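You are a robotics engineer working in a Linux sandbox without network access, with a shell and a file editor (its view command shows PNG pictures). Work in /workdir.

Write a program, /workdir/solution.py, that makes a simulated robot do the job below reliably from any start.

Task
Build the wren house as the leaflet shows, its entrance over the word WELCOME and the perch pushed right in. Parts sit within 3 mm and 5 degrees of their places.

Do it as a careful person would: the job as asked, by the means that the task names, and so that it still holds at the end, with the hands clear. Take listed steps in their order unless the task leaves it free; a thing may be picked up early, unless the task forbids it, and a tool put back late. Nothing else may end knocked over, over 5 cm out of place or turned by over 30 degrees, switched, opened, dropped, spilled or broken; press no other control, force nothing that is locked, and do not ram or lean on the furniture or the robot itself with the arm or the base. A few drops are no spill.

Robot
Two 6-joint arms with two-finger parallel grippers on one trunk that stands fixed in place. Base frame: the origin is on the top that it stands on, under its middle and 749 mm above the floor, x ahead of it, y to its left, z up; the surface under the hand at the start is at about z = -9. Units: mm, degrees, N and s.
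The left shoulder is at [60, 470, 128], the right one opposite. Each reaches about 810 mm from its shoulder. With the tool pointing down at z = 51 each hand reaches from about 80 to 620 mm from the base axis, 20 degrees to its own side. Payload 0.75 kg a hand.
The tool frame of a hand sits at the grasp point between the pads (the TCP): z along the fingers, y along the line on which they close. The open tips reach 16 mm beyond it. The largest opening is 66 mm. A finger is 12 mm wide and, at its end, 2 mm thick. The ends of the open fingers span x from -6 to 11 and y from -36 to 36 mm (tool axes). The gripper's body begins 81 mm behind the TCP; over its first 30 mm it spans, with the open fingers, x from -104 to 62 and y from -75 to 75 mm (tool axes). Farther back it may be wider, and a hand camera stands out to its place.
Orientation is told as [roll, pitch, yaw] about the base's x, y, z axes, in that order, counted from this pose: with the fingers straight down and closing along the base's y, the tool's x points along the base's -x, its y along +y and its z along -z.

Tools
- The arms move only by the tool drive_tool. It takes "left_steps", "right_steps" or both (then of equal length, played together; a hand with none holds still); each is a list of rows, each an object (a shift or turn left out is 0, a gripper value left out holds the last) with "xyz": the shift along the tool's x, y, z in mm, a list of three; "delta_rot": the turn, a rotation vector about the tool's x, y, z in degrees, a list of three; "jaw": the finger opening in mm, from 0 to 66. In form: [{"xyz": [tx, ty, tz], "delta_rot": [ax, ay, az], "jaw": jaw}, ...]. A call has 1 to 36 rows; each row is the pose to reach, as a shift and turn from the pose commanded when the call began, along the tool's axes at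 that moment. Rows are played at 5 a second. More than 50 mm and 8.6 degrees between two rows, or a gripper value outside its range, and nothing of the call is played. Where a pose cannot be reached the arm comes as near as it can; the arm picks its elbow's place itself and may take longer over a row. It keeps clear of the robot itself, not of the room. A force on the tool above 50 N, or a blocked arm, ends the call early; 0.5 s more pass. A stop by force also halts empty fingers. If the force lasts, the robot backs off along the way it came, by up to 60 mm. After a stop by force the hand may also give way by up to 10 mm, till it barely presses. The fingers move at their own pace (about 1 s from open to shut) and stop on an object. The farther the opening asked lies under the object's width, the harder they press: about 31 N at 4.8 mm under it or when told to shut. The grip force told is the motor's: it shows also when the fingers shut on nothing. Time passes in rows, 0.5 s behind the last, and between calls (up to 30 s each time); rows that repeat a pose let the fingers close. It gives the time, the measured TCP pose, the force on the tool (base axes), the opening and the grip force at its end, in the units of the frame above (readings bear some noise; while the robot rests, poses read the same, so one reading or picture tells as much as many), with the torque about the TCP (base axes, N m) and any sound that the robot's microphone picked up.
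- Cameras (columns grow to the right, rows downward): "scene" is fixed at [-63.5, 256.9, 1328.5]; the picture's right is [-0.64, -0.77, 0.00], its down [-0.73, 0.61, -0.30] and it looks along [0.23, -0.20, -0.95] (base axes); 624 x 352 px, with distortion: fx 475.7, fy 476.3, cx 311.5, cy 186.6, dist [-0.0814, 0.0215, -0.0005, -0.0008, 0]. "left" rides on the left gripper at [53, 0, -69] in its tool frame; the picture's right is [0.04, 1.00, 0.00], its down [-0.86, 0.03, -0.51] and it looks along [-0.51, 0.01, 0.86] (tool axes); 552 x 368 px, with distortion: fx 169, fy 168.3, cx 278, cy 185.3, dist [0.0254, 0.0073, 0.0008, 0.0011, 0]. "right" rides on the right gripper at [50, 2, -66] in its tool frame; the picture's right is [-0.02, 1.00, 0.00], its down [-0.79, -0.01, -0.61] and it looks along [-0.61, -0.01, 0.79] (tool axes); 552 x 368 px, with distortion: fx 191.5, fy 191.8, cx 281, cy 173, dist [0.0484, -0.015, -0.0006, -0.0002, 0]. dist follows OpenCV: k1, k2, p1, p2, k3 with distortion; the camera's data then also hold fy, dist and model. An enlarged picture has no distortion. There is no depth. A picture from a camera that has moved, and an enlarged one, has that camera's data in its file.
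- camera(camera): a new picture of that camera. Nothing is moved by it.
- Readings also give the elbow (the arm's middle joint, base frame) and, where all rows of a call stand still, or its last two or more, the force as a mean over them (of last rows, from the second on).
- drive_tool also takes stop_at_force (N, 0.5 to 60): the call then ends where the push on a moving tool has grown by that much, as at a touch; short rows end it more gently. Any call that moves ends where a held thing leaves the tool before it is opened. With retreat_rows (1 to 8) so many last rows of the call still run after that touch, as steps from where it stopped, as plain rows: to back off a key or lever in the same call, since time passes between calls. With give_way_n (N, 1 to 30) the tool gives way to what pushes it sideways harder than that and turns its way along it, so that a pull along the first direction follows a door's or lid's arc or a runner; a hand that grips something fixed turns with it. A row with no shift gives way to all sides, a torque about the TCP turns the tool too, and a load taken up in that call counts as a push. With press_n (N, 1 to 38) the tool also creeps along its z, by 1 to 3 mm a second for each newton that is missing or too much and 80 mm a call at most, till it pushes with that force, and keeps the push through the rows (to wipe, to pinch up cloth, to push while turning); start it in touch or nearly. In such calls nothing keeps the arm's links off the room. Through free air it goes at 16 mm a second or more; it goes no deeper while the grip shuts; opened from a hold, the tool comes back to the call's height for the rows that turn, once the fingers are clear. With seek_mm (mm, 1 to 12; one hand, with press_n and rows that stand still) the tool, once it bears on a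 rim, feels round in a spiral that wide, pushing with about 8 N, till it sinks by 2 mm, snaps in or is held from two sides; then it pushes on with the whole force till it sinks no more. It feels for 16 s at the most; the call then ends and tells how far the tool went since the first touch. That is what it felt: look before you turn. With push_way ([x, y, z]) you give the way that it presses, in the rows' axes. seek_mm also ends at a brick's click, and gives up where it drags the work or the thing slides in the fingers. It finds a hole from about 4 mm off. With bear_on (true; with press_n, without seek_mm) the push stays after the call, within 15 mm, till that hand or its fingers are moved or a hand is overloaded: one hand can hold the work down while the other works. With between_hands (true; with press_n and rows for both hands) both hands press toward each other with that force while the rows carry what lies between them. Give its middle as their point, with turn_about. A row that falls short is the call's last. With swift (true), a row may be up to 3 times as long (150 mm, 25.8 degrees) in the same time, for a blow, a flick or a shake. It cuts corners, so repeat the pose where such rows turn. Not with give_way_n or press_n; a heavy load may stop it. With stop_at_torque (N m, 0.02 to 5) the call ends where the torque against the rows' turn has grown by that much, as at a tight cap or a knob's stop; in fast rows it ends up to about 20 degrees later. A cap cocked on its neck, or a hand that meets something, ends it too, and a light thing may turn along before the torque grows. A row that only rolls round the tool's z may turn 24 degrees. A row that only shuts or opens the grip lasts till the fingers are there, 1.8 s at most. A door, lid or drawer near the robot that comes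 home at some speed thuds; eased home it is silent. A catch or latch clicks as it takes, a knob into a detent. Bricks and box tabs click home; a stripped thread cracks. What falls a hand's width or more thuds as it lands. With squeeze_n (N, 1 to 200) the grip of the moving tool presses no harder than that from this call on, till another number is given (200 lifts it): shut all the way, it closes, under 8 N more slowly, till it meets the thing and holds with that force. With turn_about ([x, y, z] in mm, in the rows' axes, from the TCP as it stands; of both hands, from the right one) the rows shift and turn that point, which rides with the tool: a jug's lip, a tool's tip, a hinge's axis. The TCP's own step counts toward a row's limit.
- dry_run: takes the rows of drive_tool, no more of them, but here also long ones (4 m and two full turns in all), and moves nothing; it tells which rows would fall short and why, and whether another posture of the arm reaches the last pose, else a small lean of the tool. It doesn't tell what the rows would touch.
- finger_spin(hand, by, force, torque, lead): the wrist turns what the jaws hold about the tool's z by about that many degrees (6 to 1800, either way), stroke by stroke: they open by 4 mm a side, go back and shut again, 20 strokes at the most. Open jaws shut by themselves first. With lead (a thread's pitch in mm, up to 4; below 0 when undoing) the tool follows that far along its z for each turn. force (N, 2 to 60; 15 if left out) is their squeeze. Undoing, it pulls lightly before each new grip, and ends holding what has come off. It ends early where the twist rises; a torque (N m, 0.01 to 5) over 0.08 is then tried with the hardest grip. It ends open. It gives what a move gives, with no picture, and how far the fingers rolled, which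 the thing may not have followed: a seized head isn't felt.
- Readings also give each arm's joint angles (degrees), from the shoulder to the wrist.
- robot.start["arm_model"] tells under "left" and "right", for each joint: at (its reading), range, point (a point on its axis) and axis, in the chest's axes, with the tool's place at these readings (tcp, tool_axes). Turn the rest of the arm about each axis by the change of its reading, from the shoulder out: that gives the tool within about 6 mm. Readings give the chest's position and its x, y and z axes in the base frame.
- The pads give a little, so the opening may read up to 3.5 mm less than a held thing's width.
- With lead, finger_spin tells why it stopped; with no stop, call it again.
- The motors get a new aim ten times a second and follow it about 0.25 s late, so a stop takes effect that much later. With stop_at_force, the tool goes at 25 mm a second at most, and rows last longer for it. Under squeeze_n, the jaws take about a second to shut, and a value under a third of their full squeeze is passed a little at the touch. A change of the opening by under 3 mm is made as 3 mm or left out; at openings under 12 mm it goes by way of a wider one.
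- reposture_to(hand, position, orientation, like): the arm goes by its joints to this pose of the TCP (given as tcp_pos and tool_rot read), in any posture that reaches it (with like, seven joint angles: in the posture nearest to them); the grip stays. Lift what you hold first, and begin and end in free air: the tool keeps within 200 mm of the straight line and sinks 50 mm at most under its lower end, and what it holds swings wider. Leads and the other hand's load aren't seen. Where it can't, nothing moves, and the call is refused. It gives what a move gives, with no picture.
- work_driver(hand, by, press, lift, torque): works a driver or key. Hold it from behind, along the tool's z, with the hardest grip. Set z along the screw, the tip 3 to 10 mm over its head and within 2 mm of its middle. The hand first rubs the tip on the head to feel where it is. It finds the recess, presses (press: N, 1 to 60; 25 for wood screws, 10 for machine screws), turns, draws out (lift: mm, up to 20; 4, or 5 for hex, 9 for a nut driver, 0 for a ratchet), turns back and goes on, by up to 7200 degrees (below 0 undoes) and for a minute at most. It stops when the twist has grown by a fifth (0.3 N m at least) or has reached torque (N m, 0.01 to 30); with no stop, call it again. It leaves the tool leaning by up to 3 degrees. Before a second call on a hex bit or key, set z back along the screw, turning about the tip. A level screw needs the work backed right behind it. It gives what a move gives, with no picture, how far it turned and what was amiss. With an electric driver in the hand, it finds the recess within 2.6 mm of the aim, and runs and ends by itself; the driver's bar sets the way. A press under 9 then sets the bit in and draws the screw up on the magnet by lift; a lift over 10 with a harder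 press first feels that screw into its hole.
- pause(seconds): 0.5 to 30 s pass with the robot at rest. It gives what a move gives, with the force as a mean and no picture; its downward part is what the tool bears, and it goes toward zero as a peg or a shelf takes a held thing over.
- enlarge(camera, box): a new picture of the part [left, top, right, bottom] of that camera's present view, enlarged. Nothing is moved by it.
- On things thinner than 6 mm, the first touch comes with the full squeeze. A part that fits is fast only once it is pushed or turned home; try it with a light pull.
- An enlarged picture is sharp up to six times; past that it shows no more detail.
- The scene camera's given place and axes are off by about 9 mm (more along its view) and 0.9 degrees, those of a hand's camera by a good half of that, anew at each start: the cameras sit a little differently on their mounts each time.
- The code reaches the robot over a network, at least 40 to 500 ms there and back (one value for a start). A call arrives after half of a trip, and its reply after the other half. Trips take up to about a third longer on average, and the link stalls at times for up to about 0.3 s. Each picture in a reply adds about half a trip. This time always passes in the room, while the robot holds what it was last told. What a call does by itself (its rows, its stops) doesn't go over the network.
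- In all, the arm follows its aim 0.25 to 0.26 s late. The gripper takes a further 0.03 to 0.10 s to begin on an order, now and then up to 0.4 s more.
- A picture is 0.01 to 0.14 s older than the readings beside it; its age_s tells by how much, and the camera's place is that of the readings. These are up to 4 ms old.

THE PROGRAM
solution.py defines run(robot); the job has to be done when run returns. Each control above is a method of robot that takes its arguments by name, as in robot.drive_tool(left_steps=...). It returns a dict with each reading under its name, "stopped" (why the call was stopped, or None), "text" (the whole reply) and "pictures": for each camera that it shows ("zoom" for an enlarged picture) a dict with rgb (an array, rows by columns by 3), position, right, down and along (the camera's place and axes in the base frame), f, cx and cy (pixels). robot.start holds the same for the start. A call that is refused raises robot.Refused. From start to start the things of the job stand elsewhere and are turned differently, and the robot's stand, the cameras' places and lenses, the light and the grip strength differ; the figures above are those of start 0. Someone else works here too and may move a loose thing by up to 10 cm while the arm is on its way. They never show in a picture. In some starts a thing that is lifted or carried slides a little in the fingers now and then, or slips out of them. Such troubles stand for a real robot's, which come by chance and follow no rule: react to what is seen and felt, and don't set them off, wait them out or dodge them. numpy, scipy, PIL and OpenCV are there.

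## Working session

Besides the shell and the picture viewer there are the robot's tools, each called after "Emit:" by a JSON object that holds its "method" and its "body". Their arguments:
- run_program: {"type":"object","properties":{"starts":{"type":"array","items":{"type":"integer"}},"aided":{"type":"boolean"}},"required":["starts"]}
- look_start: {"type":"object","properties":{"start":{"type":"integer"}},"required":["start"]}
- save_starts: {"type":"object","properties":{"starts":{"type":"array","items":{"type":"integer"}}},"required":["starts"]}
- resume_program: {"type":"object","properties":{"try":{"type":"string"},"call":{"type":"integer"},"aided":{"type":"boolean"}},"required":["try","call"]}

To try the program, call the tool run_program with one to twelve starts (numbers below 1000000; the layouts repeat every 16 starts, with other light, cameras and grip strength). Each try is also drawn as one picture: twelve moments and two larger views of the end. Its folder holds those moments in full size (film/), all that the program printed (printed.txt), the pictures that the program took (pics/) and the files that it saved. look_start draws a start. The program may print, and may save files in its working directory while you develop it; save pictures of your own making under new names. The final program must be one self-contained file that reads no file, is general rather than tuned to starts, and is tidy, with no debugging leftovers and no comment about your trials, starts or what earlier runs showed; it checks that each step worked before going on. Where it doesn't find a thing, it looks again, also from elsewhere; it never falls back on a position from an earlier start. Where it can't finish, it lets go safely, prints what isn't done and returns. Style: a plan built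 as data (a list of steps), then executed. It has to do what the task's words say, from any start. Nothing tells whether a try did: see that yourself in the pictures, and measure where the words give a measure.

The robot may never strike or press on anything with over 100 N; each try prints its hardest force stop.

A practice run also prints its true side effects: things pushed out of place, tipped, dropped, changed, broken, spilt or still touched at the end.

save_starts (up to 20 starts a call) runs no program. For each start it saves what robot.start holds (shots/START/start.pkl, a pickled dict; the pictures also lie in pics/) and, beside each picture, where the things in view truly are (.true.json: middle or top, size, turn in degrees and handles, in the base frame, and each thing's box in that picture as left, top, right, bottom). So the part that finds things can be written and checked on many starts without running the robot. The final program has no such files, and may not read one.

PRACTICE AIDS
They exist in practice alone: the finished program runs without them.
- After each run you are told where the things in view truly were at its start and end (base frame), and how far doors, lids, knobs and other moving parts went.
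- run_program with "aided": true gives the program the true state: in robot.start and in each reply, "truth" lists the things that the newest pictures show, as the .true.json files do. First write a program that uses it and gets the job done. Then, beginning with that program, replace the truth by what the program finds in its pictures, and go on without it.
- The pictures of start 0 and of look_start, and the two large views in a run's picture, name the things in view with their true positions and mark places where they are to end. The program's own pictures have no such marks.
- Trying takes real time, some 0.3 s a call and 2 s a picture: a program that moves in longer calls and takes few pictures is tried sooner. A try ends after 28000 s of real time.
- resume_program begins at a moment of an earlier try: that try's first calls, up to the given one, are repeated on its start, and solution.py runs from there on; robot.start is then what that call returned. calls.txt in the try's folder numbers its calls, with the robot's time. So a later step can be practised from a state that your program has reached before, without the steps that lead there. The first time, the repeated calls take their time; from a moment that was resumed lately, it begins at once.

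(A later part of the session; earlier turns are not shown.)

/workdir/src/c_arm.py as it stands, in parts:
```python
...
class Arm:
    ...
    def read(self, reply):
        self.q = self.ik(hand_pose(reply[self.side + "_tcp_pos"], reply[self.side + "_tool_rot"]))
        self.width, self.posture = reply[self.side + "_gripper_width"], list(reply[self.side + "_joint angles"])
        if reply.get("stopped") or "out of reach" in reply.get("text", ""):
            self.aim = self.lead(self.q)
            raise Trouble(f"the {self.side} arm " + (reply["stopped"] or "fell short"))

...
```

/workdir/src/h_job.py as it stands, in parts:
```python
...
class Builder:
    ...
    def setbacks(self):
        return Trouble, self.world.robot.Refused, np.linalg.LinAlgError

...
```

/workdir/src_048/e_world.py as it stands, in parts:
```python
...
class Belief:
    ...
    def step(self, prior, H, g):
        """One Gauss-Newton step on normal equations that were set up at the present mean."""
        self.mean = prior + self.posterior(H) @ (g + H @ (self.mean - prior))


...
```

```bash
cd /workdir; cat src/h_job.py | sed -n 440,870p
```

```text
                self.set_down(*self.pick(self.choose(seat, False, [part])), lambda T: apart(T, site)[0] > 190 and clear(T))

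    def peg_grasps(self, site):
        for pilot, (x, y), flip in product(self.pilots, FLOOR_PEGS, (1, -1)):
            across = flip * unit((x, y, 0))
            grip = self.sized(pose((x, y, 1.5), np.c_[np.cross(across, -UP), across, -UP])) @ pose(-FINGERTIP)
            tools = [moved(T @ grip, UP * up) for T in (self.floor.pose(), site) for up in (0, 60)]
            cost = self.awkwardness(pilot, tools, 24, pilot.obstacles([self.floor], other_arm=False)) + 0.2 * np.hypot(x, y)
            cost += pilot.length(pilot.hand.joints_for(tools[0]), pilot.hand.joints_for(tools[2])) / 200
            yield Grasp(cost, pilot, self.floor, grip, 2 * PEG_RADIUS, 24)

    def lay_floor(self, _):
        floor, site = self.floor, self.floor_site()
        for _ in range(3):
            if (np.array(apart(floor.pose(), site)) < (12, 6)).all() and floor.pose()[2, 2] > 0.9997:
                return
            self.clear_site(site)
            grasp = min(self.peg_grasps(site), key=lambda grasp: grasp.cost)
            pilot, watcher = grasp.pilot, self.other(grasp.pilot)
            self.station(watcher, site[:3, 3], [(0, -watcher.arm.sign, -0.8)], (330, 380))
            self.take(grasp)
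            pilot.slide(moved(pilot.hand.pose(), UP * 40))
            self.check(self.pilots, floor)
            self.lower(pilot, floor, site)
        raise Trouble("the floor didn't come to lie where it should")

    # ---- fitting parts

    def goal(self, seat, back=0., aside=0.):
        """A part's pose so far before home; it follows the play of the parts that take it."""
        T = self.floor.pose() @ self.sized(seat.place @ shift(z=-seat.sense * back))
        hosts = [(part.pose(), self.floor.pose() @ self.sized(s.place)) for s, part in self.fitted.items() if s.kind in seat.hosts]
        if hosts:
            lips = apply(T, np.array(seat.lips) * self.world.scale())
            nearest = [min(hosts, key=lambda host: np.linalg.norm(host[0][:3, 3] - lip)) for lip in lips]
            there = np.array([apply(seen @ inv(meant), lip) for (seen, meant), lip in zip(nearest, lips)])
            spin = np.degrees(np.cross(unit(lips[-1] - lips[0]), unit(there[-1] - there[0])))
            T = nudge(T, np.r_[(there - lips).mean(0), spin])
        return T @ shift(y=aside) @ turn(y=seat.tilt * (back > 5))

    def lips(self, part, seat):
        """Where the points that go in first are against home, in the seat's axes; z counts backward."""
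        points = np.array(seat.lips) * self.world.scale()
        return (apply(inv(self.goal(seat)) @ part.pose(), points) - points) * (1, 1, -seat.sense)

    def to_go(self, part, seat):
        return self.lips(part, seat)[:, 2].max() / self.world.scale()

    def slant(self, part, seat):
        return np.ptp(self.lips(part, seat)[:, 2])

    def watch(self, part, seat, slip=0.3, shove=1., pilots=None):
        """Looks with both hands at a part and its seat."""
        mouth = apply(self.goal(seat, seat.way[1][0] + 4), np.array(seat.lips)[:, None] + box(-25, 25, -25, 25, -20, 20))
        points = np.vstack([part.solid().outward(part.shape.hull), *mouth])
        shown = self.look(pilots or self.pilots, points, {self.floor: shove, part: slip})
        if shown[self.floor] < 0.45 and not self.backer:
            self.lost.append(self.floor)
            raise Trouble("the house doesn't show where it should")
        if shown[part] < 0.4:
            raise Trouble(f"the {part.kind} doesn't show where it should")

    def post_watcher(self, pilot, seat, tools):
        """Brings the other hand to where it sees the seat and is out of the way of the tool at these poses."""
        self.stand_down()
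        watcher, side = self.other(pilot), np.sign(seat.place[0, 3] + 0.1)
        directions = [(-side * slant, -watcher.arm.sign, -0.5) for slant in (0.25, 0, -0.25)]
        if seat.tight:
            directions = [(x, y, z) for z in (-0.8, -1.3, -2) for y in (0.4, 0.2, 0) for x in (1, -1)] + directions
        self.station(watcher, apply(self.goal(seat, seat.way[1][0] + 4), np.mean(seat.lips, 0)), directions @ self.floor.pose()[:3, :3].T,
                     (230, 270, 320), [solid for T in tools for solid in pilot.hand.solids(pilot.joints(T), 40)])

    def poke(self, pilots, T, touches, jaw, but):
        """The hand and tool pose that best touch T's origin in one of these ways, coming along its z."""
        def cost(option):
            pilot, tool = option
            tools = [moved(tool, -T[:3, 2] * back) for back in (0, 25)]
            return self.awkwardness(pilot, tools, jaw, obstacles) - 10 * tool[:3, 2] @ T[:3, 2] + 3 * tool[2, 2]

        obstacles = pilots[0].obstacles(but, other_arm=False)
        best = min(((pilot, T @ turn(z=roll) @ touch) for pilot in pilots for roll in range(0, 360, 30) for touch in touches), key=cost)
        if cost(best) > 20:
            raise Trouble("there is no room for the fingers")
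        return best

    def back_up(self, backer):
        """Sets a hand's fingertips against the back of the house, opposite the perch."""
        wall = self.floor.pose() @ self.sized(shift(0, MIDDLE + HALF_SPAN + 8, PERCH_HEIGHT) @ turn(x=90))
        _, tool = self.poke([backer], wall @ shift(z=-3), tip_touches(LEVEL_LEANS), 50, [])
        self.stand_down()
        backer.travel(moved(tool, -wall[:3, 2] * 30))
        backer.arm.grip(50)
        backer.slide(tool, 4)
        self.backer = backer

    def stand_down(self):
        backer, self.backer = self.backer, None
        if backer:
            backer.slide(moved(backer.hand.pose(), self.floor.pose()[:3, 1] * 35))

    def enter(self, pilot, part, seat, way, offset):
        """Lines a part up, with an offset, and takes it through the stations of a way; tells whether it went."""
        def tool(back, aside):
            return self.goal(seat, back, aside) @ pose(offset) @ inv(part.local())

        axes, lip = self.goal(seat)[:3, :3], apply(part.local(), np.mean(seat.lips, 0) * self.world.scale())
        for _ in range(4):
            before = pilot.arm.aim
            pilot.approach(tool(*way[0]), lip, -seat.sense * axes[:, 2], seat.leeway, axes[:, 1])
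            if pilot.arm.aim is before:
                break
            self.watch(part, seat, 0.15)
        for (_, was), (back, aside) in zip(way, way[1:]):
            if aside != was:
                pilot.slide(tool(back, aside), 3)
            pilot.advance(tool(back + (aside != was), aside), lip, seat.sense * axes[:, 2], 2 if seat.tilt else 3)
            self.watch(part, seat, 0.5, 2.)
            lips = self.lips(part, seat)
            if seat.tight and abs(lips[:, :2]).max() < 1.5:
                self.pinch(pilot, part, seat)
            elif self.to_go(part, seat) > back + 2.5 and self.slant(part, seat) < 2.5 and abs(lips[:, :2]).max() < 1.5:
                pilot.press(tool(max(self.to_go(part, seat) - 5, seat.short - 1), aside), axes, 1)
                self.watch(part, seat, 0.5, 2.)
            if self.to_go(part, seat) > back + 2.5 or self.slant(part, seat) > 3.5 or lips[:, 1].max() > aside + 3.5:
                return False
        return True

    def pinch(self, pilot, part, seat):
        """Both hands press toward each other, harder whenever the part stands still, till it is home or the fingers slip."""
        def tip():
            return apply(arm.fk(arm.q), FINGERTIP)

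        def hold():
            return apply(pilot.hand.pose(), FINGERTIP) - apply(part.pose(), knob)

        def across(vector):
            return np.linalg.norm(np.cross(vector, axis))

        arm, backer, axis = pilot.arm, self.backer.arm, seat.sense * self.goal(seat)[:3, 2]
        line, stand, knob = arm.fk(arm.q), backer.q, np.array(seat.knobs[0]) * self.world.scale()
        way = np.clip(np.linalg.solve(arm.jacobian(arm.q, tip()), np.r_[axis, 0, 0, 0]) / 0.03, -1, 1)
        force, most, first_tip, first_hold, moving, wringing = 4., HARDEST_PUSH, tip(), hold(), True, False
        arm.trim = backer.trim = 0.
        for _ in range(40):
            before, stray, slip = self.to_go(part, seat), tip() - apply(line, FINGERTIP), hold() - first_hold
            if pilot.load() and not (moving or wringing) and before > 3 and (slip @ axis > 1.3 or force > 20):
                wringing, force = True, 0.7 * force     # a twist eases in what the grip can't push
            elif not moving and across(stray) < 4:
                force += 2.5
            line = moved(line, axis * (axis @ stray))
            on_rim = before > TENON - 0.7 and force > 12 and (slip @ axis > 4 or np.linalg.norm(self.lips(part, seat)[:, :2]) > 1.7)
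            if force > most or on_rim or slip @ axis > 14 or across(slip) > 7 or across(tip() - first_tip) > 13:
                break
            backer.lean(stand, -force * axis)
            arm.lean(arm.ik(line), force * axis, way)
            if wringing and before > 2:
                arm.wring(8 * axis)
            self.watch(part, seat, 1., 1., [pilot])
            if not pilot.load():
                off = apply(self.goal(seat, self.to_go(part, seat)), knob) - apply(part.pose(), knob)
                line = moved(line, tip() + off.clip(-5, 5) - apply(line, FINGERTIP))
            left = self.to_go(part, seat)
            if left < 0.7 or left < 3 and pilot.load():
                most = min(most, force + (2.5 if left < 0.7 else 7.5))
            moving = before - left >= 1
        for share in (0.35, 0.5, 1.):
            arm.relax(share)
            backer.relax(share)

    def draw_out(self, pilot, part, seat):
        lips = self.lips(part, seat)
        if abs(lips[:, :2]).max() < 25:
            way = max(seat.way[0][0] + 8 - lips[:, 2].min(), 0)
            pilot.slide(moved(pilot.hand.pose(), -seat.sense * self.goal(seat)[:3, 2] * way))

    def next_offset(self, part, seat, tries):
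        """Where to line up a part that has caught: a little elsewhere each time, and against the way it went astray."""
        lips = self.lips(part, seat)
        astray = {"board": lips[:, 2] @ (seat.lips - np.mean(seat.lips, 0)) / 200, "slat": lips.mean(0) * (0.4, 0.4, 0)}
        return 0.4 * seat.leeway * np.sqrt(tries) * rot(z=137.5 * tries)[1] - np.clip(astray.get(seat.kind, 0), -0.6, 0.6)

    def insert(self, pilot, part, seat):
        """Takes a held part into its seat."""
        first, aside = seat.way[0]
        self.post_watcher(pilot, seat, [self.goal(seat, back) @ inv(part.local()) for back in (0, first + 21)])
        self.make_sure([self.other(pilot)], self.floor, 1, 12)
        pilot.travel(self.goal(seat, first + 18, aside) @ inv(part.local()), 30)
        self.watch(part, seat, 1.)
        offset = np.zeros(3)
        for tries in range(8):
            pilot.slide(self.goal(seat, first + 6, aside) @ inv(part.local()), 6)
            self.watch(part, seat, 0.3, 1. + bool(tries))
            if seat.tight:
                self.back_up(self.other(pilot))
                self.watch(part, seat, 0.1, 2.)
                if self.to_go(part, seat) < TENON + 2:      # the house has come along, so it does sit in its hole
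                    return self.pinch(pilot, part, seat)
            if self.enter(pilot, part, seat, [(back, min(wide, 1) if tries % 2 else wide) for back, wide in seat.way], offset):
                break
            offset = self.next_offset(part, seat, tries)
            self.draw_out(pilot, part, seat)
        else:
            raise Trouble(f"the {part.kind} won't go in")
        for effort in range(3):
            if seat.tight or self.to_go(part, seat) < seat.short * 1.3 + 1.2 or self.slant(part, seat) > 10:
                break
            pilot.press(self.goal(seat, seat.short - 1 if seat.short else -1 - 2 * effort) @ inv(part.local()), self.goal(seat)[:3, :3], effort)
            self.watch(part, seat, 0.5, 2.)

    def settle(self, part, seat, back):
        """Believes a part in its seat, about so far before home."""
        part.put(self.floor, inv(self.floor.pose()) @ self.goal(seat, back), SEATED + back * np.array([0, 0, 1.3, 0.4, 0.4, 0]),
                 self.sized(seat.place))

    def let_go(self, pilot, part, seat):
        pilot.arm.relax()
        pilot.arm.grip(pilot.arm.width + seat.opening)
        self.settle(part, seat, max(self.to_go(part, seat), 0) / (1 if seat.tight else 3))
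        self.fitted[seat] = part
        pilot.slide(moved(pilot.hand.pose(), -seat.sense * self.goal(seat)[:3, 2] * 40))
        self.appraise(pilot, part, seat)

    def appraise(self, pilot, part, seat):
        """Looks from two sides at a part that a hand has just left."""
        if self.backer:
            self.watch(part, seat, 0.3, 3.)
            self.post_watcher(pilot, seat, [])
        self.watch(part, seat, 0.3, 3.)

    def tamp(self, part, seat, effort):
        """Presses with shut fingers on the end of a part that isn't home."""
        knob = self.sized(pose(seat.knobs[self.lips(part, seat)[:, 2].argmax()], rot(x=90 - 90 * seat.sense)))
        pilots = [pilot for pilot in self.pilots if pilot is not self.backer]
        pilot, tool = self.poke(pilots, self.goal(seat) @ knob, tip_touches(LEVEL_LEANS[1::2] if seat.tight else LEANS[:5]), 0, [part])
        back = -seat.sense * self.goal(seat)[:3, 2]
        start = moved(tool, back * (self.to_go(part, seat) + 30))
        if seat.tight:
            self.back_up(self.other(pilot))
        else:
            self.post_watcher(pilot, seat, [tool, start])
        pilot.travel(start)
        pilot.arm.grip(0)
        pilot.slide(moved(tool, back * (self.to_go(part, seat) + 2 + 8 * seat.tight)), 6)
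        if seat.tight:
            touch = inv(self.goal(seat) @ knob) @ tool
            for gap in (5, 3):
                self.watch(part, seat, 0.3, 2.)
                T = pose(apply(part.pose(), knob[:3, 3]), (self.goal(seat) @ knob)[:3, :3]) @ touch
                pilot.approach(moved(T, back * gap), FINGERTIP, back, 0.8)
            pilot.advance(moved(T, -back * 2), FINGERTIP, -back)
            self.pinch(pilot, part, seat)
        else:
            pilot.press(moved(tool, -back * (1 + 2 * effort)), self.goal(seat)[:3, :3], effort)
        pilot.slide(start)
        pilot.arm.grip(10 if seat.tight else 40)
        self.settle(part, seat, max(self.to_go(part, seat), 0) / 2)
        self.appraise(pilot, part, seat)

    def drive_home(self, seat):
        """Sees to it that a part that has been let go sits right down; one that won't counts as loose again."""
        part = self.fitted[seat]
        for effort in range(3):
            if self.to_go(part, seat) < (1 if seat.tight else 1.3) or abs(self.lips(part, seat)[:, :2]).max() > 4:
                break
            self.tamp(part, seat, effort)
        if self.to_go(part, seat) > 2 or abs(self.lips(part, seat)[:, :2]).max() > 4:
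            raise Trouble(f"the {part.kind} won't go home")

    def hold_out(self, pilot, part):
        """Holds a part upright in the air, where the other hand can take it from above."""
        def cost(site):
            tool, taker = site @ inv(part.local()), self.other(pilot)
            giving = self.awkwardness(pilot, [tool, tool @ shift(z=-50)], pilot.arm.width, obstacles) + 10 * max(tool[2, 2], 0)
            if giving > HOPELESS or least_gap([Solid(part.shape, site, self.world.scale())], obstacles, 30.) < 30:
                return np.inf
            around = obstacles + pilot.hand.solids(pilot.hand.joints_for(tool), pilot.arm.width)[2:]
            taking = min(self.awkwardness(taker, [raised(site @ grip, up) for up in (0, 70)], 40, around) for grip in grips)
            return giving + taking + pilot.length(pilot.arm.q, pilot.hand.joints_for(tool)) / 200

        obstacles, grips = pilot.obstacles(other_arm=False), [grip for _, grip, _ in self.grips([HOLDS[part.kind]])][:2]
        places = product((220, 300, 380), range(-120, 121, 60), (70, 130, 190), range(0, 360, 30), self.twins(part.kind)[::2])
        site = min((shift(x, y, z) @ turn(z=angle) @ twin for x, y, z, angle, twin in places), key=cost)
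        if cost(site) > HOPELESS:
            raise Trouble(f"the {part.kind} can't be handed over")
        self.stand_down()
        self.park(self.other(pilot))
        pilot.travel(site @ inv(part.local()), 20)
        self.check([pilot], part)

    def fetch(self, seat):
        """The hand that holds the part for a seat, and the part. One that lies awkwardly is first brought somewhere better."""
        def better(site):
            probe.kind = seat.kind
            probe.put(None, site, RESTING)
            return self.choose(seat, True, [probe]).cost < min(grasp.cost - 10, 20)

        for pilot in self.pilots:
            if pilot.load():
                return pilot, pilot.load()[0]
        self.seat, probe = None, self.world.probe
        if not self.fitted:
            self.lay_floor(None)
        grasp, parts = self.choose(seat), None
        for _ in range(2):
            interim = self.choose(seat, False, parts) if grasp.cost > 22 else grasp
            if interim.cost >= grasp.cost - 16:
                break
            pilot, part = self.pick(interim)
            if edgewise(part.kind, interim.grip):
                self.hold_out(pilot, part)
            else:
                self.set_down(pilot, part, better)
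            grasp, parts = self.choose(seat, True, [part]), [part]
            if not part.bearer:
                break
        self.seat = seat
        return self.pick(grasp)

    def fit(self, seat):
        if seat not in self.fitted:
            pilot, part = self.fetch(seat)
            self.insert(pilot, part, seat)
            self.let_go(pilot, part, seat)
        self.drive_home(seat)
        self.seat = None

    def look_over(self, doubts, slant):
        """Looks at the house with both hands, from across its corners."""
        self.stand_down()
        for pilot in self.pilots:
            directions = [(slant * k, -pilot.arm.sign, z) for z in (-0.6, -1.2) for k in (1, 0.7, 0.4, 0)] @ self.floor.pose()[:3, :3].T
            self.station(pilot, apply(self.floor.pose(), (0, MIDDLE, 70)), directions, (270, 320))
            if pilot.arm.width < 60:
                pilot.arm.grip(66)
        return self.look(self.pilots, apply(self.floor.pose(), box(-85, 85, -100, 100, -10, 165)), doubts)

    def inspect(self, _):
        for step in PLAN:
            if step.seat and step.seat not in self.fitted:
                self.fit(step.seat)
        views = [self.look_over({self.floor: 3}, slant) for slant in (0.7, -0.7)]
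        for seat, part in self.fitted.items():
            if part.kind != "board" and max(shown[part] for shown in views) < 0.5:
                self.seat = None if part.kind in GABLES else seat
                raise Trouble(f"the {part.kind} doesn't show in its place")
            if self.to_go(part, seat) > 2 and part.kind not in WALLS:
                self.drive_home(seat)
            middle = pose(part.shape.middle)
            mm, degrees = apart(part.pose() @ middle, self.floor.pose() @ self.sized(seat.place) @ middle)
            if mm > 3 or degrees > 5:
                raise Trouble(f"the {part.kind} sits {mm:.1f} mm and {degrees:.1f} degrees off")

    # ---- when something has gone wrong

    def reckon(self, part, seat):
        """Finds out what has become of a part that was let go, or fell, near its seat."""
        self.settle(part, seat, 4)
        shows = self.look_over({self.floor: 3, part: 1}, -0.7 * np.sign(seat.place[0, 3] + 0.1))[part] > 0.55
        stuck = seat in self.reckoned and self.to_go(part, seat) > 2 and not seat.tight
        self.reckoned.append(seat)
        if not shows or stuck or abs(self.lips(part, seat)[:, :2]).max() > 2.5:
            del self.fitted[seat]
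            part.put(None, part.pose(), GRIPPED, pose(part.solid().middle))
            if not shows:
                self.lost.append(part)
                raise Trouble(f"the {part.kind} fell")

    def give_up_hold(self, pilot, part, seat):
        """Opens a hand whose part has slipped out, or has gone far enough into its seat to stay there."""
        if seat and abs(self.lips(part, seat)[:, :2]).max() < 25:
            self.settle(part, seat, 4)
            self.fitted[seat] = part
        else:
            part.put(None, moved(part.pose(), UP * (self.world.table - part.solid().lowest())), RESTING)
            self.lost.append(part)
        pilot.release(seat.opening if seat else SPARE, 40)

    def recover(self, afresh):
        """Finds again what has left the fingers or its place. A held part is put down if the step is to begin afresh."""
        seat = self.seat
        for pilot in self.pilots:
            for part in pilot.load():
                afresh = afresh or edgewise(part.kind, part.local())
                pilot.arm.grip(0)
                if pilot.arm.width < 2.5 or seat and seat.tight and np.linalg.norm(self.lips(part, seat)) < TENON - 1.5:
                    self.give_up_hold(pilot, part, seat)
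                elif seat:
                    self.draw_out(pilot, part, seat)
        while self.lost:
            if self.lost[-1].bearer is None:
                self.refind(self.lost[-1])
            self.lost.pop()
        if seat in self.fitted:
            self.reckon(self.fitted[seat], seat)
        if afresh or not seat:
            self.empty_hands()
        self.park_both()

    def empty_hands(self):
        for pilot in self.pilots:
            for part in pilot.load():
                self.set_down(pilot, part)

    def carry_out(self, step):
        """Does a step, trying again after trouble; tells what stood in the way if it can't be done."""
        for tries in range(10):
            try:
                if tries:
                    self.recover(afresh=tries % 2 == 0)
                return getattr(self, step.action)(step.seat)
            except self.setbacks() as trouble:
                obstacle = str(trouble)
        return obstacle

    def withdraw(self):
        with suppress(*self.setbacks()):
            self.empty_hands()
        self.park_both()


def run(robot):
    builder = Builder(robot)
    for done, step in enumerate(PLAN):
        obstacle = builder.carry_out(step)
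        if obstacle:
            print(f"Stopped: {obstacle}. Not done: " + "; ".join(step.title for step in PLAN[done:]))
            break
    builder.withdraw()
```

```bash
cd /workdir; cp -r src src_052; python3 - <<'E'
import re
def sub(f,a,b,n=1):
    s=open(f).read(); assert s.count(a)>=1,(f,a); 
    if n==1: assert s.count(a)==1,(f,a,s.count(a))
    open(f,'w').write(s.replace(a,b))
h='src/h_job.py'
sub(h,'''"""Both hands press toward each other, harder whenever the part stands still, till it is home or the fingers slip."""''',
 '''"""Both hands press toward each other, harder and at last with a twist while the part stands still, till it is home."""''')
sub(h,'''                obstacle = str(trouble)
''','''                obstacle = str(trouble)
                print(f"Setback at '{step.title}': {obstacle}")
''')
sub(h,"return Trouble, self.world.robot.Refused, np.linalg.LinAlgError","return Trouble, self.world.robot.Refused, np.linalg.LinAlgError, ValueError")
f='src/f_survey.py'
s=open(f).read(); s=re.sub(r'\btrials\b','scores',s); s=re.sub(r'\btrial\b','score',s); open(f,'w').write(s)
E
diff -r src src_052; ./build.sh final; python3 dev/lint.py; python3 -c "import solution; print(len(solution.PLAN))"; df -h /workdir | tail -1; cat s.sh
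```

```text
diff -r src/f_survey.py src_052/f_survey.py
166c166
<     solid, views, scores = part.solid(), best_views(pictures, part.solid(), 8), []
---
>     solid, views, trials = part.solid(), best_views(pictures, part.solid(), 8), []
176,177c176,177
<         scores.append(backing(world, views, part, telling))
<     part.put(None, options[np.argmax(scores)], RESTING / 3, pose(solid.middle))
---
>         trials.append(backing(world, views, part, telling))
>     part.put(None, options[np.argmax(trials)], RESTING / 3, pose(solid.middle))
277c277
<     start, views, scores = floor.pose(), best_views(pictures[::2], floor.solid(), 3), []
---
>     start, views, trials = floor.pose(), best_views(pictures[::2], floor.solid(), 3), []
281,282c281,282
<         scores.append((backing(world, views, floor), floor.pose()))
<     share, T = max(scores, key=lambda score: score[0])
---
>         trials.append((backing(world, views, floor), floor.pose()))
>     share, T = max(trials, key=lambda trial: trial[0])
diff -r src/h_job.py src_052/h_job.py
130c130
<         return Trouble, self.world.robot.Refused, np.linalg.LinAlgError, ValueError
---
>         return Trouble, self.world.robot.Refused, np.linalg.LinAlgError
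568c568
<         """Both hands press toward each other, harder and at last with a twist while the part stands still, till it is home."""
---
>         """Both hands press toward each other, harder whenever the part stands still, till it is home or the fingers slip."""
852d851
<                 print(f"Setback at '{step.title}': {obstacle}")
unused run 2257
145 2264
16
/dev/vda        252G   25G   57G  31% /
#!/bin/bash
# s.sh run_prefix : compact events per start
for d in /workdir/runs/$1*; do python3 - $d <<'P'
import sys,re
out=[];last=None
for l in open(sys.argv[1]+'/log.txt'):
    w=l.split()
    if len(w)<2: continue
    k=w[1];s=None
    if k=='STEP': s='|'+w[2]
    elif k=='enter': s='X'
    elif k=='tamp': s='T'
    elif k=='urge': s='u'
    elif k=='see' and w[3].startswith('W'): s='w'
    elif k in('TROUBLE','STOPPED','SOUND','REFUSED','slow','DID','INJ'): s='['+' '.join(w[1:3] if k in('DID','INJ') else w[1:])[:60].replace('TROUBLE ','').replace('DID ','').replace('the ','')+']'
    elif k=='OFF': s=' OFF '+' '.join(a+b for a,b in zip(w[2::2],w[3::2]) if float(b.split('/')[0])>1.3 or float(b.split('/')[1])>1.5)
    if s and (s!=last or len(s)==1): out.append(s)
    last=s or last
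print(sys.argv[1].split('start')[1]+':',re.sub(r'(\|\d+)+(?=\|)','',''.join(out)))
P
done
```

```bash
cd /workdir; grep -n -w -E "scores?" src_052/*.py | head; ls runs/048_start210 | grep -v -E "^[sv][0-9]+\.|^state" 
```

```text
src_052/e_world.py:341:                scores = np.take_along_axis(soft, columns, 1).sum(0) - 0.002 * len(J) * ((guesses + gone) ** 2).sum(1)
src_052/e_world.py:342:                best = guesses[np.argsort(-scores)[:25]]
src_052/f_survey.py:130:            score = sum(self.contrast(shape.paint, support + z, section, M, side) for z, section in levels) / len(levels)
src_052/f_survey.py:132:                i, j = np.unravel_index(score.argmax(), score.shape)
src_052/f_survey.py:133:                found.append((score[i, j], pose((*(grid[0, 0, :2] + self.STEP * M @ (i, j, 1)), support), R)))
src_052/f_survey.py:134:                score[max(i - di, 0):i + di, max(j - dj, 0):j + dj] = 0
src_052/f_survey.py:136:        for score, T in sorted(found, key=lambda f: -f[0]):
src_052/f_survey.py:137:            if score > 0.1 and len(kept) < count and all((abs(apply(inv(K), T[:3, 3])[:2]) > 0.6 * half + 5).any() for _, K in kept):
src_052/f_survey.py:138:                kept.append((score, T))
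src_052/f_survey.py:139:        return [(score, T @ pose(-foot, rest)) for score, T in kept]
calls.txt
film
film.png
log.txt
pics
printed.txt
rec.pkl
solution.py
```

Emit:
{"method": "run_program", "body": {"starts": [224,225,227,228,229,231,233,236,238,239]}}

```text
start 224: the program ran to its end; ended at 1218 s after 922 calls; force stops 0; side effects: none; picture: runs/053_start224/film.png
truly, at the start (base frame, mm): wren house floor middle [334.0, -75.0, 7.0], turned -94.0 degrees; entrance gable middle [370.0, 228.0, 61.0], turned 87.0 degrees; plain gable middle [406.0, 223.0, 61.0], turned -96.0 degrees; side board middle [303.0, 295.0, 19.0], turned 87.0 degrees; side board middle [296.0, 167.0, 19.0], turned 87.0 degrees; side board middle [243.0, 298.0, 19.0], turned -93.0 degrees; side board middle [236.0, 170.0, 19.0], turned -93.0 degrees; roof slat middle [389.0, -192.0, 12.0], turned 88.0 degrees; roof slat middle [375.0, -273.0, 12.0], turned 88.0 degrees; roof slat middle [372.0, -334.0, 12.0], turned 88.0 degrees; roof slat middle [366.0, -417.0, 12.0], turned 70.0 degrees; ridge beam middle [200.0, -263.0, 20.0], turned 88.0 degrees; chimney pot middle [254.0, -260.0, 17.0], turned -41.0 degrees; perch middle [221.0, -359.0, 5.0], turned 104.0 degrees; wall rack middle [335.0, 229.0, 1.0], turned -93.0 degrees; wren house leaflet middle [585.0, -54.0, 123.0], turned -93.0 degrees
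truly, at the end (base frame, mm): wren house floor middle [254.0, -7.0, 7.0], turned -1.0 degrees; entrance gable middle [254.0, -48.0, 71.0], turned -1.0 degrees; plain gable middle [255.0, 64.0, 71.0], turned 179.0 degrees; side board middle [200.0, 9.0, 29.0], turned 89.0 degrees; side board middle [309.0, 7.0, 29.0], turned 89.0 degrees; side board middle [200.0, 8.0, 69.0], turned 89.0 degrees; roof slat middle [317.0, 7.0, 99.0], turned 179.0 degrees; roof slat middle [225.0, 8.0, 123.0], turned 179.0 degrees; roof slat middle [284.0, 7.0, 123.0], turned 179.0 degrees; roof slat middle [191.0, 9.0, 99.0], turned 179.0 degrees; ridge beam middle [255.0, 8.0, 137.0], turned -91.0 degrees; chimney pot middle [255.0, 8.0, 165.0], turned -177.0 degrees; perch middle [253.0, -70.0, 49.0], turned 0.0 degrees; roof rack middle [314.0, -301.0, -1.0], turned -92.0 degrees; wall rack middle [335.0, 229.0, 1.0], turned -93.0 degrees

start 225: the program ran to its end; ended at 1263 s after 911 calls; force stops 0; side effects: none; picture: runs/053_start225/film.png
truly, at the start (base frame, mm): wren house floor middle [368.0, -30.0, 12.0], turned -87.0 degrees; entrance gable middle [388.0, 279.0, 66.0], turned 90.0 degrees; plain gable middle [454.0, 280.0, 66.0], turned -90.0 degrees; side board middle [341.0, 259.0, 24.0], turned -83.0 degrees; side board middle [317.0, 214.0, 24.0], turned 90.0 degrees; side board middle [256.0, 344.0, 24.0], turned -90.0 degrees; side board middle [256.0, 214.0, 24.0], turned -90.0 degrees; roof slat middle [421.0, -142.0, 15.0], turned 93.0 degrees; roof slat middle [412.0, -231.0, 15.0], turned 94.0 degrees; roof slat middle [416.0, -296.0, 15.0], turned 93.0 degrees; roof slat middle [413.0, -361.0, 15.0], turned 88.0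 degrees; ridge beam middle [241.0, -227.0, 24.0], turned 90.0 degrees; chimney pot middle [282.0, -265.0, 21.0], turned 73.0 degrees; perch middle [278.0, -328.0, 9.0], turned 100.0 degrees; roof rack middle [360.0, -261.0, 3.0], turned -90.0 degrees; wall rack middle [352.0, 279.0, 6.0], turned -90.0 degrees
truly, at the end (base frame, mm): wren house floor middle [254.0, 6.0, 12.0], turned 0.0 degrees; entrance gable middle [254.0, -35.0, 76.0], turned 0.0 degrees; plain gable middle [255.0, 77.0, 76.0], turned 180.0 degrees; side board middle [200.0, 21.0, 75.0], turned 90.0 degrees; side board middle [309.0, 21.0, 34.0], turned -90.0 degrees; side board middle [200.0, 21.0, 34.0], turned 90.0 degrees; roof slat middle [318.0, 21.0, 105.0], turned 180.0 degrees; roof slat middle [191.0, 21.0, 105.0], turned 180.0 degrees; roof slat middle [225.0, 21.0, 129.0], turned 180.0 degrees; roof slat middle [284.0, 21.0, 129.0], turned 0.0 degrees; ridge beam middle [254.0, 21.0, 144.0], turned 90.0 degrees; chimney pot middle [255.0, 21.0, 171.0], turned 134.0 degrees; perch middle [254.0, -57.0, 54.0], turned 0.0 degrees; wall rack middle [352.0, 279.0, 6.0], turned -90.0 degrees; roof rack middle [360.0, -261.0, 3.0], turned -90.0 degrees

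start 227: the program ran to its end; ended at 1089 s after 868 calls; force stops 0; side effects: none; picture: runs/053_start227/film.png
truly, at the start (base frame, mm): wren house floor middle [308.0, 5.0, 7.0], turned -87.0 degrees; entrance gable middle [341.0, 277.0, 63.0], turned 93.0 degrees; plain gable middle [409.0, 281.0, 63.0], turned -87.0 degrees; side board middle [264.0, 340.0, 19.0], turned 93.0 degrees; side board middle [343.0, 183.0, 19.0], turned 10.0 degrees; side board middle [202.0, 336.0, 19.0], turned -87.0 degrees; side board middle [209.0, 203.0, 19.0], turned -87.0 degrees; roof slat middle [392.0, -138.0, 10.0], turned 93.0 degrees; roof slat middle [396.0, -200.0, 10.0], turned 94.0 degrees; roof slat middle [399.0, -262.0, 10.0], turned 94.0 degrees; roof slat middle [403.0, -324.0, 10.0], turned 91.0 degrees; ridge beam middle [227.0, -221.0, 20.0], turned 86.0 degrees; chimney pot middle [284.0, -250.0, 17.0], turned -125.0 degrees; perch middle [274.0, -328.0, 4.0], turned 92.0 degrees; wall rack middle [305.0, 275.0, 1.0], turned -87.0 degrees; roof rack middle [338.0, -235.0, -2.0], turned -86.0 degrees
truly, at the end (base frame, mm): wren house floor middle [256.0, 26.0, 7.0], turned 0.0 degrees; entrance gable middle [255.0, -16.0, 73.0], turned 0.0 degrees; plain gable middle [256.0, 100.0, 73.0], turned 180.0 degrees; side board middle [199.0, 42.0, 30.0], turned -90.0 degrees; side board middle [199.0, 42.0, 72.0], turned 90.0 degrees; side board middle [312.0, 42.0, 30.0], turned -91.0 degrees; roof slat middle [190.0, 42.0, 103.0], turned 180.0 degrees; roof slat middle [286.0, 42.0, 127.0], turned 180.0 degrees; roof slat middle [225.0, 42.0, 127.0], turned 180.0 degrees; roof slat middle [321.0, 42.0, 103.0], turned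 0.0 degrees; ridge beam middle [256.0, 42.0, 143.0], turned 90.0 degrees; chimney pot middle [256.0, 42.0, 171.0], turned 161.0 degrees; perch middle [255.0, -39.0, 50.0], turned -1.0 degrees; wall rack middle [305.0, 275.0, 1.0], turned -87.0 degrees; roof rack middle [338.0, -235.0, -2.0], turned -86.0 degrees

start 228: the program ran to its end; ended at 1135 s after 895 calls; force stops 0; side effects: none; picture: runs/053_start228/film.png
truly, at the start (base frame, mm): wren house floor middle [405.0, 14.0, 7.0], turned -97.0 degrees; entrance gable middle [428.0, 275.0, 57.0], turned 83.0 degrees; plain gable middle [488.0, 268.0, 57.0], turned -97.0 degrees; side board middle [370.0, 343.0, 18.0], turned 83.0 degrees; side board middle [391.0, 270.0, 18.0], turned 93.0 degrees; side board middle [314.0, 349.0, 18.0], turned -97.0 degrees; side board middle [300.0, 230.0, 18.0], turned -97.0 degrees; roof slat middle [390.0, -182.0, 11.0], turned 85.0 degrees; roof slat middle [397.0, -238.0, 11.0], turned 83.0 degrees; roof slat middle [390.0, -297.0, 11.0], turned 83.0 degrees; roof slat middle [366.0, -364.0, 11.0], turned 75.0 degrees; ridge beam middle [228.0, -222.0, 19.0], turned 86.0 degrees; chimney pot middle [268.0, -261.0, 16.0], turned -17.0 degrees; perch middle [237.0, -335.0, 5.0], turned -97.0 degrees; roof rack middle [333.0, -260.0, -1.0], turned -97.0 degrees; wall rack middle [396.0, 279.0, 1.0], turned -97.0 degrees
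truly, at the end (base frame, mm): wren house floor middle [261.0, 7.0, 7.0], turned 1.0 degrees; entrance gable middle [262.0, -31.0, 66.0], turned 1.0 degrees; plain gable middle [260.0, 73.0, 66.0], turned -179.0 degrees; side board middle [210.0, 20.0, 65.0], turned -89.0 degrees; side board middle [210.0, 21.0, 28.0], turned -89.0 degrees; side board middle [312.0, 22.0, 28.0], turned 91.0 degrees; roof slat middle [202.0, 20.0, 93.0], turned 1.0 degrees; roof slat middle [234.0, 21.0, 115.0], turned -179.0 degrees; roof slat middle [289.0, 22.0, 115.0], turned -179.0 degrees; roof slat middle [320.0, 22.0, 93.0], turned 1.0 degrees; ridge beam middle [261.0, 21.0, 129.0], turned -89.0 degrees; chimney pot middle [261.0, 21.0, 154.0], turned -105.0 degrees; perch middle [263.0, -51.0, 46.0], turned 1.0 degrees; wall rack middle [395.0, 279.0, 1.0], turned -97.0 degrees; roof rack middle [333.0, -256.0, -1.0], turned -96.0 degrees

start 229: the program ran to its end; ended at 1129 s after 912 calls; force stops 0; side effects: none; picture: runs/053_start229/film.png
truly, at the start (base frame, mm): wren house floor middle [383.0, -80.0, 7.0], turned -110.0 degrees; entrance gable middle [432.0, 215.0, 57.0], turned 85.0 degrees; plain gable middle [493.0, 210.0, 57.0], turned -95.0 degrees; side board middle [371.0, 281.0, 18.0], turned 85.0 degrees; side board middle [398.0, 233.0, 18.0], turned -95.0 degrees; side board middle [314.0, 285.0, 18.0], turned -95.0 degrees; side board middle [156.0, 174.0, 10.0], turned 15.0 degrees; roof slat middle [413.0, -222.0, 11.0], turned 93.0 degrees; roof slat middle [415.0, -285.0, 11.0], turned 85.0 degrees; roof slat middle [406.0, -343.0, 11.0], turned 90.0 degrees; roof slat middle [433.0, -412.0, 11.0], turned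 84.0 degrees; ridge beam middle [245.0, -281.0, 19.0], turned 77.0 degrees; chimney pot middle [300.0, -254.0, 16.0], turned 8.0 degrees; perch middle [259.0, -400.0, 5.0], turned 85.0 degrees; roof rack middle [360.0, -321.0, -1.0], turned -95.0 degrees; wall rack middle [399.0, 218.0, 1.0], turned -95.0 degrees
truly, at the end (base frame, mm): wren house floor middle [258.0, 2.0, 7.0], turned 0.0 degrees; entrance gable middle [258.0, -36.0, 67.0], turned 0.0 degrees; plain gable middle [259.0, 69.0, 67.0], turned 180.0 degrees; side board middle [207.0, 16.0, 65.0], turned -90.0 degrees; side board middle [310.0, 16.0, 27.0], turned 90.0 degrees; side board middle [207.0, 17.0, 27.0], turned 90.0 degrees; roof slat middle [199.0, 17.0, 93.0], turned 0.0 degrees; roof slat middle [286.0, 16.0, 116.0], turned 180.0 degrees; roof slat middle [231.0, 16.0, 116.0], turned 180.0 degrees; roof slat middle [318.0, 16.0, 93.0], turned 0.0 degrees; ridge beam middle [259.0, 16.0, 130.0], turned 90.0 degrees; chimney pot middle [259.0, 17.0, 155.0], turned 68.0 degrees; perch middle [258.0, -57.0, 46.0], turned 0.0 degrees; roof rack middle [360.0, -323.0, -1.0], turned -95.0 degrees; wall rack middle [399.0, 218.0, 1.0], turned -95.0 degrees

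start 231: the program ran to its end; ended at 1295 s after 982 calls; force stops 0; side effects: none; picture: runs/053_start231/film.png
truly, at the start (base frame, mm): wren house floor middle [401.0, -49.0, 11.0], turned -88.0 degrees; entrance gable middle [490.0, 229.0, 68.0], turned 88.0 degrees; plain gable middle [420.0, 232.0, 68.0], turned -92.0 degrees; side board middle [347.0, 303.0, 24.0], turned 88.0 degrees; side board middle [342.0, 166.0, 24.0], turned 88.0 degrees; side board middle [282.0, 306.0, 24.0], turned -92.0 degrees; side board middle [278.0, 168.0, 24.0], turned -92.0 degrees; roof slat middle [431.0, -213.0, 14.0], turned 88.0 degrees; roof slat middle [429.0, -276.0, 14.0], turned 87.0 degrees; roof slat middle [427.0, -338.0, 14.0], turned 88.0 degrees; roof slat middle [426.0, -401.0, 14.0], turned 88.0 degrees; ridge beam middle [255.0, -268.0, 24.0], turned 88.0 degrees; chimney pot middle [308.0, -279.0, 21.0], turned 164.0 degrees; perch middle [284.0, -391.0, 8.0], turned -87.0 degrees; wall rack middle [382.0, 233.0, 4.0], turned -92.0 degrees; roof rack middle [370.0, -305.0, 1.0], turned -92.0 degrees
truly, at the end (base frame, mm): wren house floor middle [254.0, -19.0, 11.0], turned 0.0 degrees; entrance gable middle [254.0, -63.0, 79.0], turned 0.0 degrees; plain gable middle [254.0, 57.0, 79.0], turned 180.0 degrees; side board middle [312.0, -3.0, 34.0], turned -90.0 degrees; side board middle [196.0, -3.0, 34.0], turned -90.0 degrees; side board middle [196.0, -3.0, 78.0], turned 90.0 degrees; roof slat middle [322.0, -3.0, 110.0], turned 180.0 degrees; roof slat middle [187.0, -3.0, 110.0], turned 180.0 degrees; roof slat middle [223.0, -3.0, 135.0], turned 180.0 degrees; roof slat middle [286.0, -3.0, 135.0],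 turned 0.0 degrees; ridge beam middle [254.0, -3.0, 151.0], turned 90.0 degrees; chimney pot middle [254.0, -3.0, 180.0], turned -137.0 degrees; perch middle [255.0, -86.0, 55.0], turned 1.0 degrees; roof rack middle [370.0, -306.0, 1.0], turned -91.0 degrees; wall rack middle [382.0, 233.0, 4.0], turned -92.0 degrees

start 233: the program ran to its end; ended at 1295 s after 980 calls; force stops 0; side effects: none; picture: runs/053_start233/film.png
truly, at the start (base frame, mm): wren house floor middle [371.0, 48.0, 8.0], turned 82.0 degrees; entrance gable middle [373.0, 283.0, 66.0], turned 85.0 degrees; plain gable middle [443.0, 277.0, 66.0], turned -95.0 degrees; side board middle [304.0, 358.0, 21.0], turned 85.0 degrees; side board middle [292.0, 221.0, 21.0], turned 85.0 degrees; side board middle [239.0, 364.0, 21.0], turned -95.0 degrees; side board middle [228.0, 226.0, 21.0], turned -95.0 degrees; roof slat middle [379.0, -141.0, 13.0], turned 88.0 degrees; roof slat middle [359.0, -214.0, 13.0], turned 86.0 degrees; roof slat middle [340.0, -299.0, 13.0], turned 84.0 degrees; roof slat middle [336.0, -371.0, 13.0], turned 90.0 degrees; ridge beam middle [164.0, -210.0, 22.0], turned -94.0 degrees; chimney pot middle [249.0, -131.0, 19.0], turned -43.0 degrees; perch middle [181.0, -338.0, 6.0], turned -104.0 degrees; roof rack middle [295.0, -252.0, -1.0], turned -95.0 degrees; wren house leaflet middle [577.0, -5.0, 124.0], turned -95.0 degrees
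truly, at the end (base frame, mm): wren house floor middle [260.0, 25.0, 8.0], turned 0.0 degrees; entrance gable middle [261.0, -18.0, 77.0], turned 0.0 degrees; plain gable middle [260.0, 102.0, 77.0], turned -180.0 degrees; side board middle [318.0, 42.0, 32.0], turned 90.0 degrees; side board middle [202.0, 41.0, 32.0], turned -90.0 degrees; side board middle [202.0, 41.0, 75.0], turned 90.0 degrees; roof slat middle [328.0, 42.0, 107.0], turned -180.0 degrees; roof slat middle [193.0, 42.0, 107.0], turned -180.0 degrees; roof slat middle [229.0, 42.0, 133.0], turned -180.0 degrees; roof slat middle [292.0, 42.0, 133.0], turned 0.0 degrees; ridge beam middle [260.0, 42.0, 149.0], turned -90.0 degrees; chimney pot middle [260.0, 41.0, 178.0], turned -105.0 degrees; perch middle [261.0, -42.0, 53.0], turned 1.0 degrees; wall rack middle [336.0, 286.0, 2.0], turned -95.0 degrees; roof rack middle [295.0, -252.0, -1.0], turned -95.0 degrees

start 236: the program ran to its end; ended at 1403 s after 972 calls; force stops 0; side effects: none; picture: runs/053_start236/film.png
truly, at the start (base frame, mm): wren house floor middle [367.0, -42.0, 12.0], turned -98.0 degrees; entrance gable middle [392.0, 258.0, 63.0], turned 84.0 degrees; plain gable middle [454.0, 251.0, 63.0], turned -96.0 degrees; side board middle [332.0, 327.0, 24.0], turned 84.0 degrees; side board middle [319.0, 204.0, 24.0], turned 84.0 degrees; side board middle [275.0, 333.0, 24.0], turned -96.0 degrees; side board middle [261.0, 210.0, 24.0], turned -96.0 degrees; roof slat middle [383.0, -166.0, 18.0], turned 73.0 degrees; roof slat middle [381.0, -243.0, 18.0], turned 85.0 degrees; roof slat middle [360.0, -314.0, 18.0], turned 84.0 degrees; roof slat middle [350.0, -389.0, 18.0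], turned 89.0 degrees; ridge beam middle [209.0, -230.0, 25.0], turned 78.0 degrees; chimney pot middle [252.0, -188.0, 22.0], turned 125.0 degrees; perch middle [213.0, -358.0, 11.0], turned 84.0 degrees; wall rack middle [359.0, 262.0, 6.0], turned -96.0 degrees; roof rack middle [305.0, -276.0, 5.0], turned -96.0 degrees
truly, at the end (base frame, mm): wren house floor middle [254.0, 12.0, 12.0], turned 1.0 degrees; entrance gable middle [254.0, -27.0, 73.0], turned 1.0 degrees; plain gable middle [252.0, 80.0, 73.0], turned -179.0 degrees; side board middle [305.0, 28.0, 33.0], turned -89.0 degrees; side board middle [201.0, 25.0, 33.0], turned -89.0 degrees; side board middle [201.0, 25.0, 72.0], turned 91.0 degrees; side board middle [305.0, 28.0, 72.0], turned -89.0 degrees; roof slat middle [193.0, 25.0, 100.0], turned 1.0 degrees; roof slat middle [281.0, 27.0, 123.0], turned -179.0 degrees; roof slat middle [313.0, 28.0, 100.0], turned 1.0 degrees; roof slat middle [225.0, 26.0, 123.0], turned -179.0 degrees; ridge beam middle [253.0, 26.0, 137.0], turned 91.0 degrees; chimney pot middle [253.0, 26.0, 163.0], turned -174.0 degrees; perch middle [254.0, -48.0, 52.0], turned 1.0 degrees; roof rack middle [305.0, -276.0, 5.0], turned -96.0 degrees; wall rack middle [357.0, 262.0, 6.0], turned -96.0 degrees

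start 238: the program ran to its end; ended at 1238 s after 954 calls; force stops 0; side effects: none; picture: runs/053_start238/film.png
truly, at the start (base frame, mm): wren house floor middle [383.0, -23.0, 8.0], turned 85.0 degrees; entrance gable middle [397.0, 283.0, 65.0], turned 86.0 degrees; plain gable middle [467.0, 278.0, 65.0], turned -94.0 degrees; side board middle [327.0, 355.0, 21.0], turned 86.0 degrees; side board middle [319.0, 219.0, 21.0], turned 86.0 degrees; side board middle [263.0, 359.0, 21.0], turned -94.0 degrees; side board middle [255.0, 223.0, 21.0], turned -94.0 degrees; roof slat middle [388.0, -160.0, 13.0], turned 89.0 degrees; roof slat middle [393.0, -229.0, 13.0], turned 86.0 degrees; roof slat middle [389.0, -288.0, 13.0], turned 85.0 degrees; roof slat middle [398.0, -351.0, 13.0], turned 84.0 degrees; ridge beam middle [217.0, -218.0, 22.0], turned 86.0 degrees; chimney pot middle [257.0, -149.0, 19.0], turned -84.0 degrees; perch middle [238.0, -349.0, 6.0], turned 106.0 degrees; roof rack middle [332.0, -254.0, -1.0], turned -94.0 degrees; wall rack middle [360.0, 285.0, 2.0], turned -94.0 degrees
truly, at the end (base frame, mm): wren house floor middle [254.0, 17.0, 8.0], turned 1.0 degrees; entrance gable middle [255.0, -26.0, 76.0], turned 1.0 degrees; plain gable middle [252.0, 92.0, 76.0], turned -179.0 degrees; side board middle [311.0, 34.0, 32.0], turned 91.0 degrees; side board middle [196.0, 32.0, 32.0], turned -89.0 degrees; side board middle [196.0, 32.0, 75.0], turned 91.0 degrees; roof slat middle [320.0, 34.0, 106.0], turned 1.0 degrees; roof slat middle [186.0, 32.0, 106.0], turned 1.0 degrees; roof slat middle [222.0, 32.0, 131.0], turned 1.0 degrees; roof slat middle [284.0, 34.0, 131.0], turned 1.0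 degrees; ridge beam middle [254.0, 33.0, 147.0], turned -89.0 degrees; chimney pot middle [254.0, 33.0, 176.0], turned -83.0 degrees; perch middle [255.0, -49.0, 53.0], turned 1.0 degrees; wall rack middle [360.0, 285.0, 2.0], turned -94.0 degrees; roof rack middle [331.0, -256.0, -1.0], turned -94.0 degrees

start 239: the program ran to its end; ended at 1390 s after 938 calls; force stops 0; side effects: none; picture: runs/053_start239/film.png
truly, at the start (base frame, mm): wren house floor middle [342.0, -51.0, 11.0], turned -92.0 degrees; entrance gable middle [395.0, 250.0, 64.0], turned 85.0 degrees; plain gable middle [459.0, 245.0, 64.0], turned -95.0 degrees; side board middle [331.0, 320.0, 23.0], turned 85.0 degrees; side board middle [424.0, 196.0, 23.0], turned 89.0 degrees; side board middle [272.0, 325.0, 23.0], turned -95.0 degrees; side board middle [261.0, 199.0, 23.0], turned -95.0 degrees; roof slat middle [379.0, -188.0, 15.0], turned 80.0 degrees; roof slat middle [378.0, -252.0, 15.0], turned -96.0 degrees; roof slat middle [389.0, -315.0, 15.0], turned 78.0 degrees; roof slat middle [358.0, -402.0, 15.0], turned 73.0 degrees; ridge beam middle [215.0, -239.0, 24.0], turned 83.0 degrees; chimney pot middle [264.0, -210.0, 21.0], turned -174.0 degrees; perch middle [224.0, -363.0, 9.0], turned 85.0 degrees; wall rack middle [360.0, 253.0, 5.0], turned -95.0 degrees; roof rack middle [317.0, -285.0, 3.0], turned -95.0 degrees
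truly, at the end (base frame, mm): wren house floor middle [255.0, 6.0, 11.0], turned 0.0 degrees; entrance gable middle [255.0, -34.0, 74.0], turned 0.0 degrees; plain gable middle [256.0, 76.0, 74.0], turned 180.0 degrees; side board middle [309.0, 21.0, 33.0], turned 90.0 degrees; side board middle [202.0, 21.0, 73.0], turned 90.0 degrees; side board middle [202.0, 21.0, 33.0], turned 90.0 degrees; roof slat middle [193.0, 21.0, 102.0], turned 0.0 degrees; roof slat middle [285.0, 21.0, 126.0], turned 0.0 degrees; roof slat middle [227.0, 21.0, 126.0], turned 0.0 degrees; roof slat middle [318.0, 21.0, 102.0], turned 0.0 degrees; ridge beam middle [255.0, 21.0, 140.0], turned 90.0 degrees; chimney pot middle [255.0, 21.0, 167.0], turned -160.0 degrees; perch middle [256.0, -55.0, 53.0], turned 0.0 degrees; roof rack middle [316.0, -289.0, 3.0], turned -95.0 degrees; wall rack middle [360.0, 253.0, 5.0], turned -95.0 degrees
```

```bash
cd /workdir; cp -r src src_053; for d in runs/053_*; do echo "== $d"; cat $d/printed.txt | cut -c1-200; done; ls runs/053_start224 runs/053_start224/film; cmp solution.py runs/053_start224/solution.py && echo same; head -5 runs/053_start224/calls.txt | cut -c1-300
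```

```text
== runs/053_start224
== runs/053_start225
== runs/053_start227
== runs/053_start228
== runs/053_start229
== runs/053_start231
== runs/053_start233
== runs/053_start236
== runs/053_start238
== runs/053_start239
runs/053_start224:
calls.txt
film
film.png
pics
printed.txt
solution.py

runs/053_start224/film:
00_0s.png
01_37s.png
02_79s.png
03_149s.png
04_209s.png
05_288s.png
06_401s.png
07_560s.png
08_779s.png
09_911s.png
10_1070s.png
11_1218s.png
same
1 3.3 s drive_tool
2 4.2 s reposture_to
3 6.7 s drive_tool
4 7.6 s reposture_to
5 7.7 s camera
```

View /workdir/runs/053_start224/film.png

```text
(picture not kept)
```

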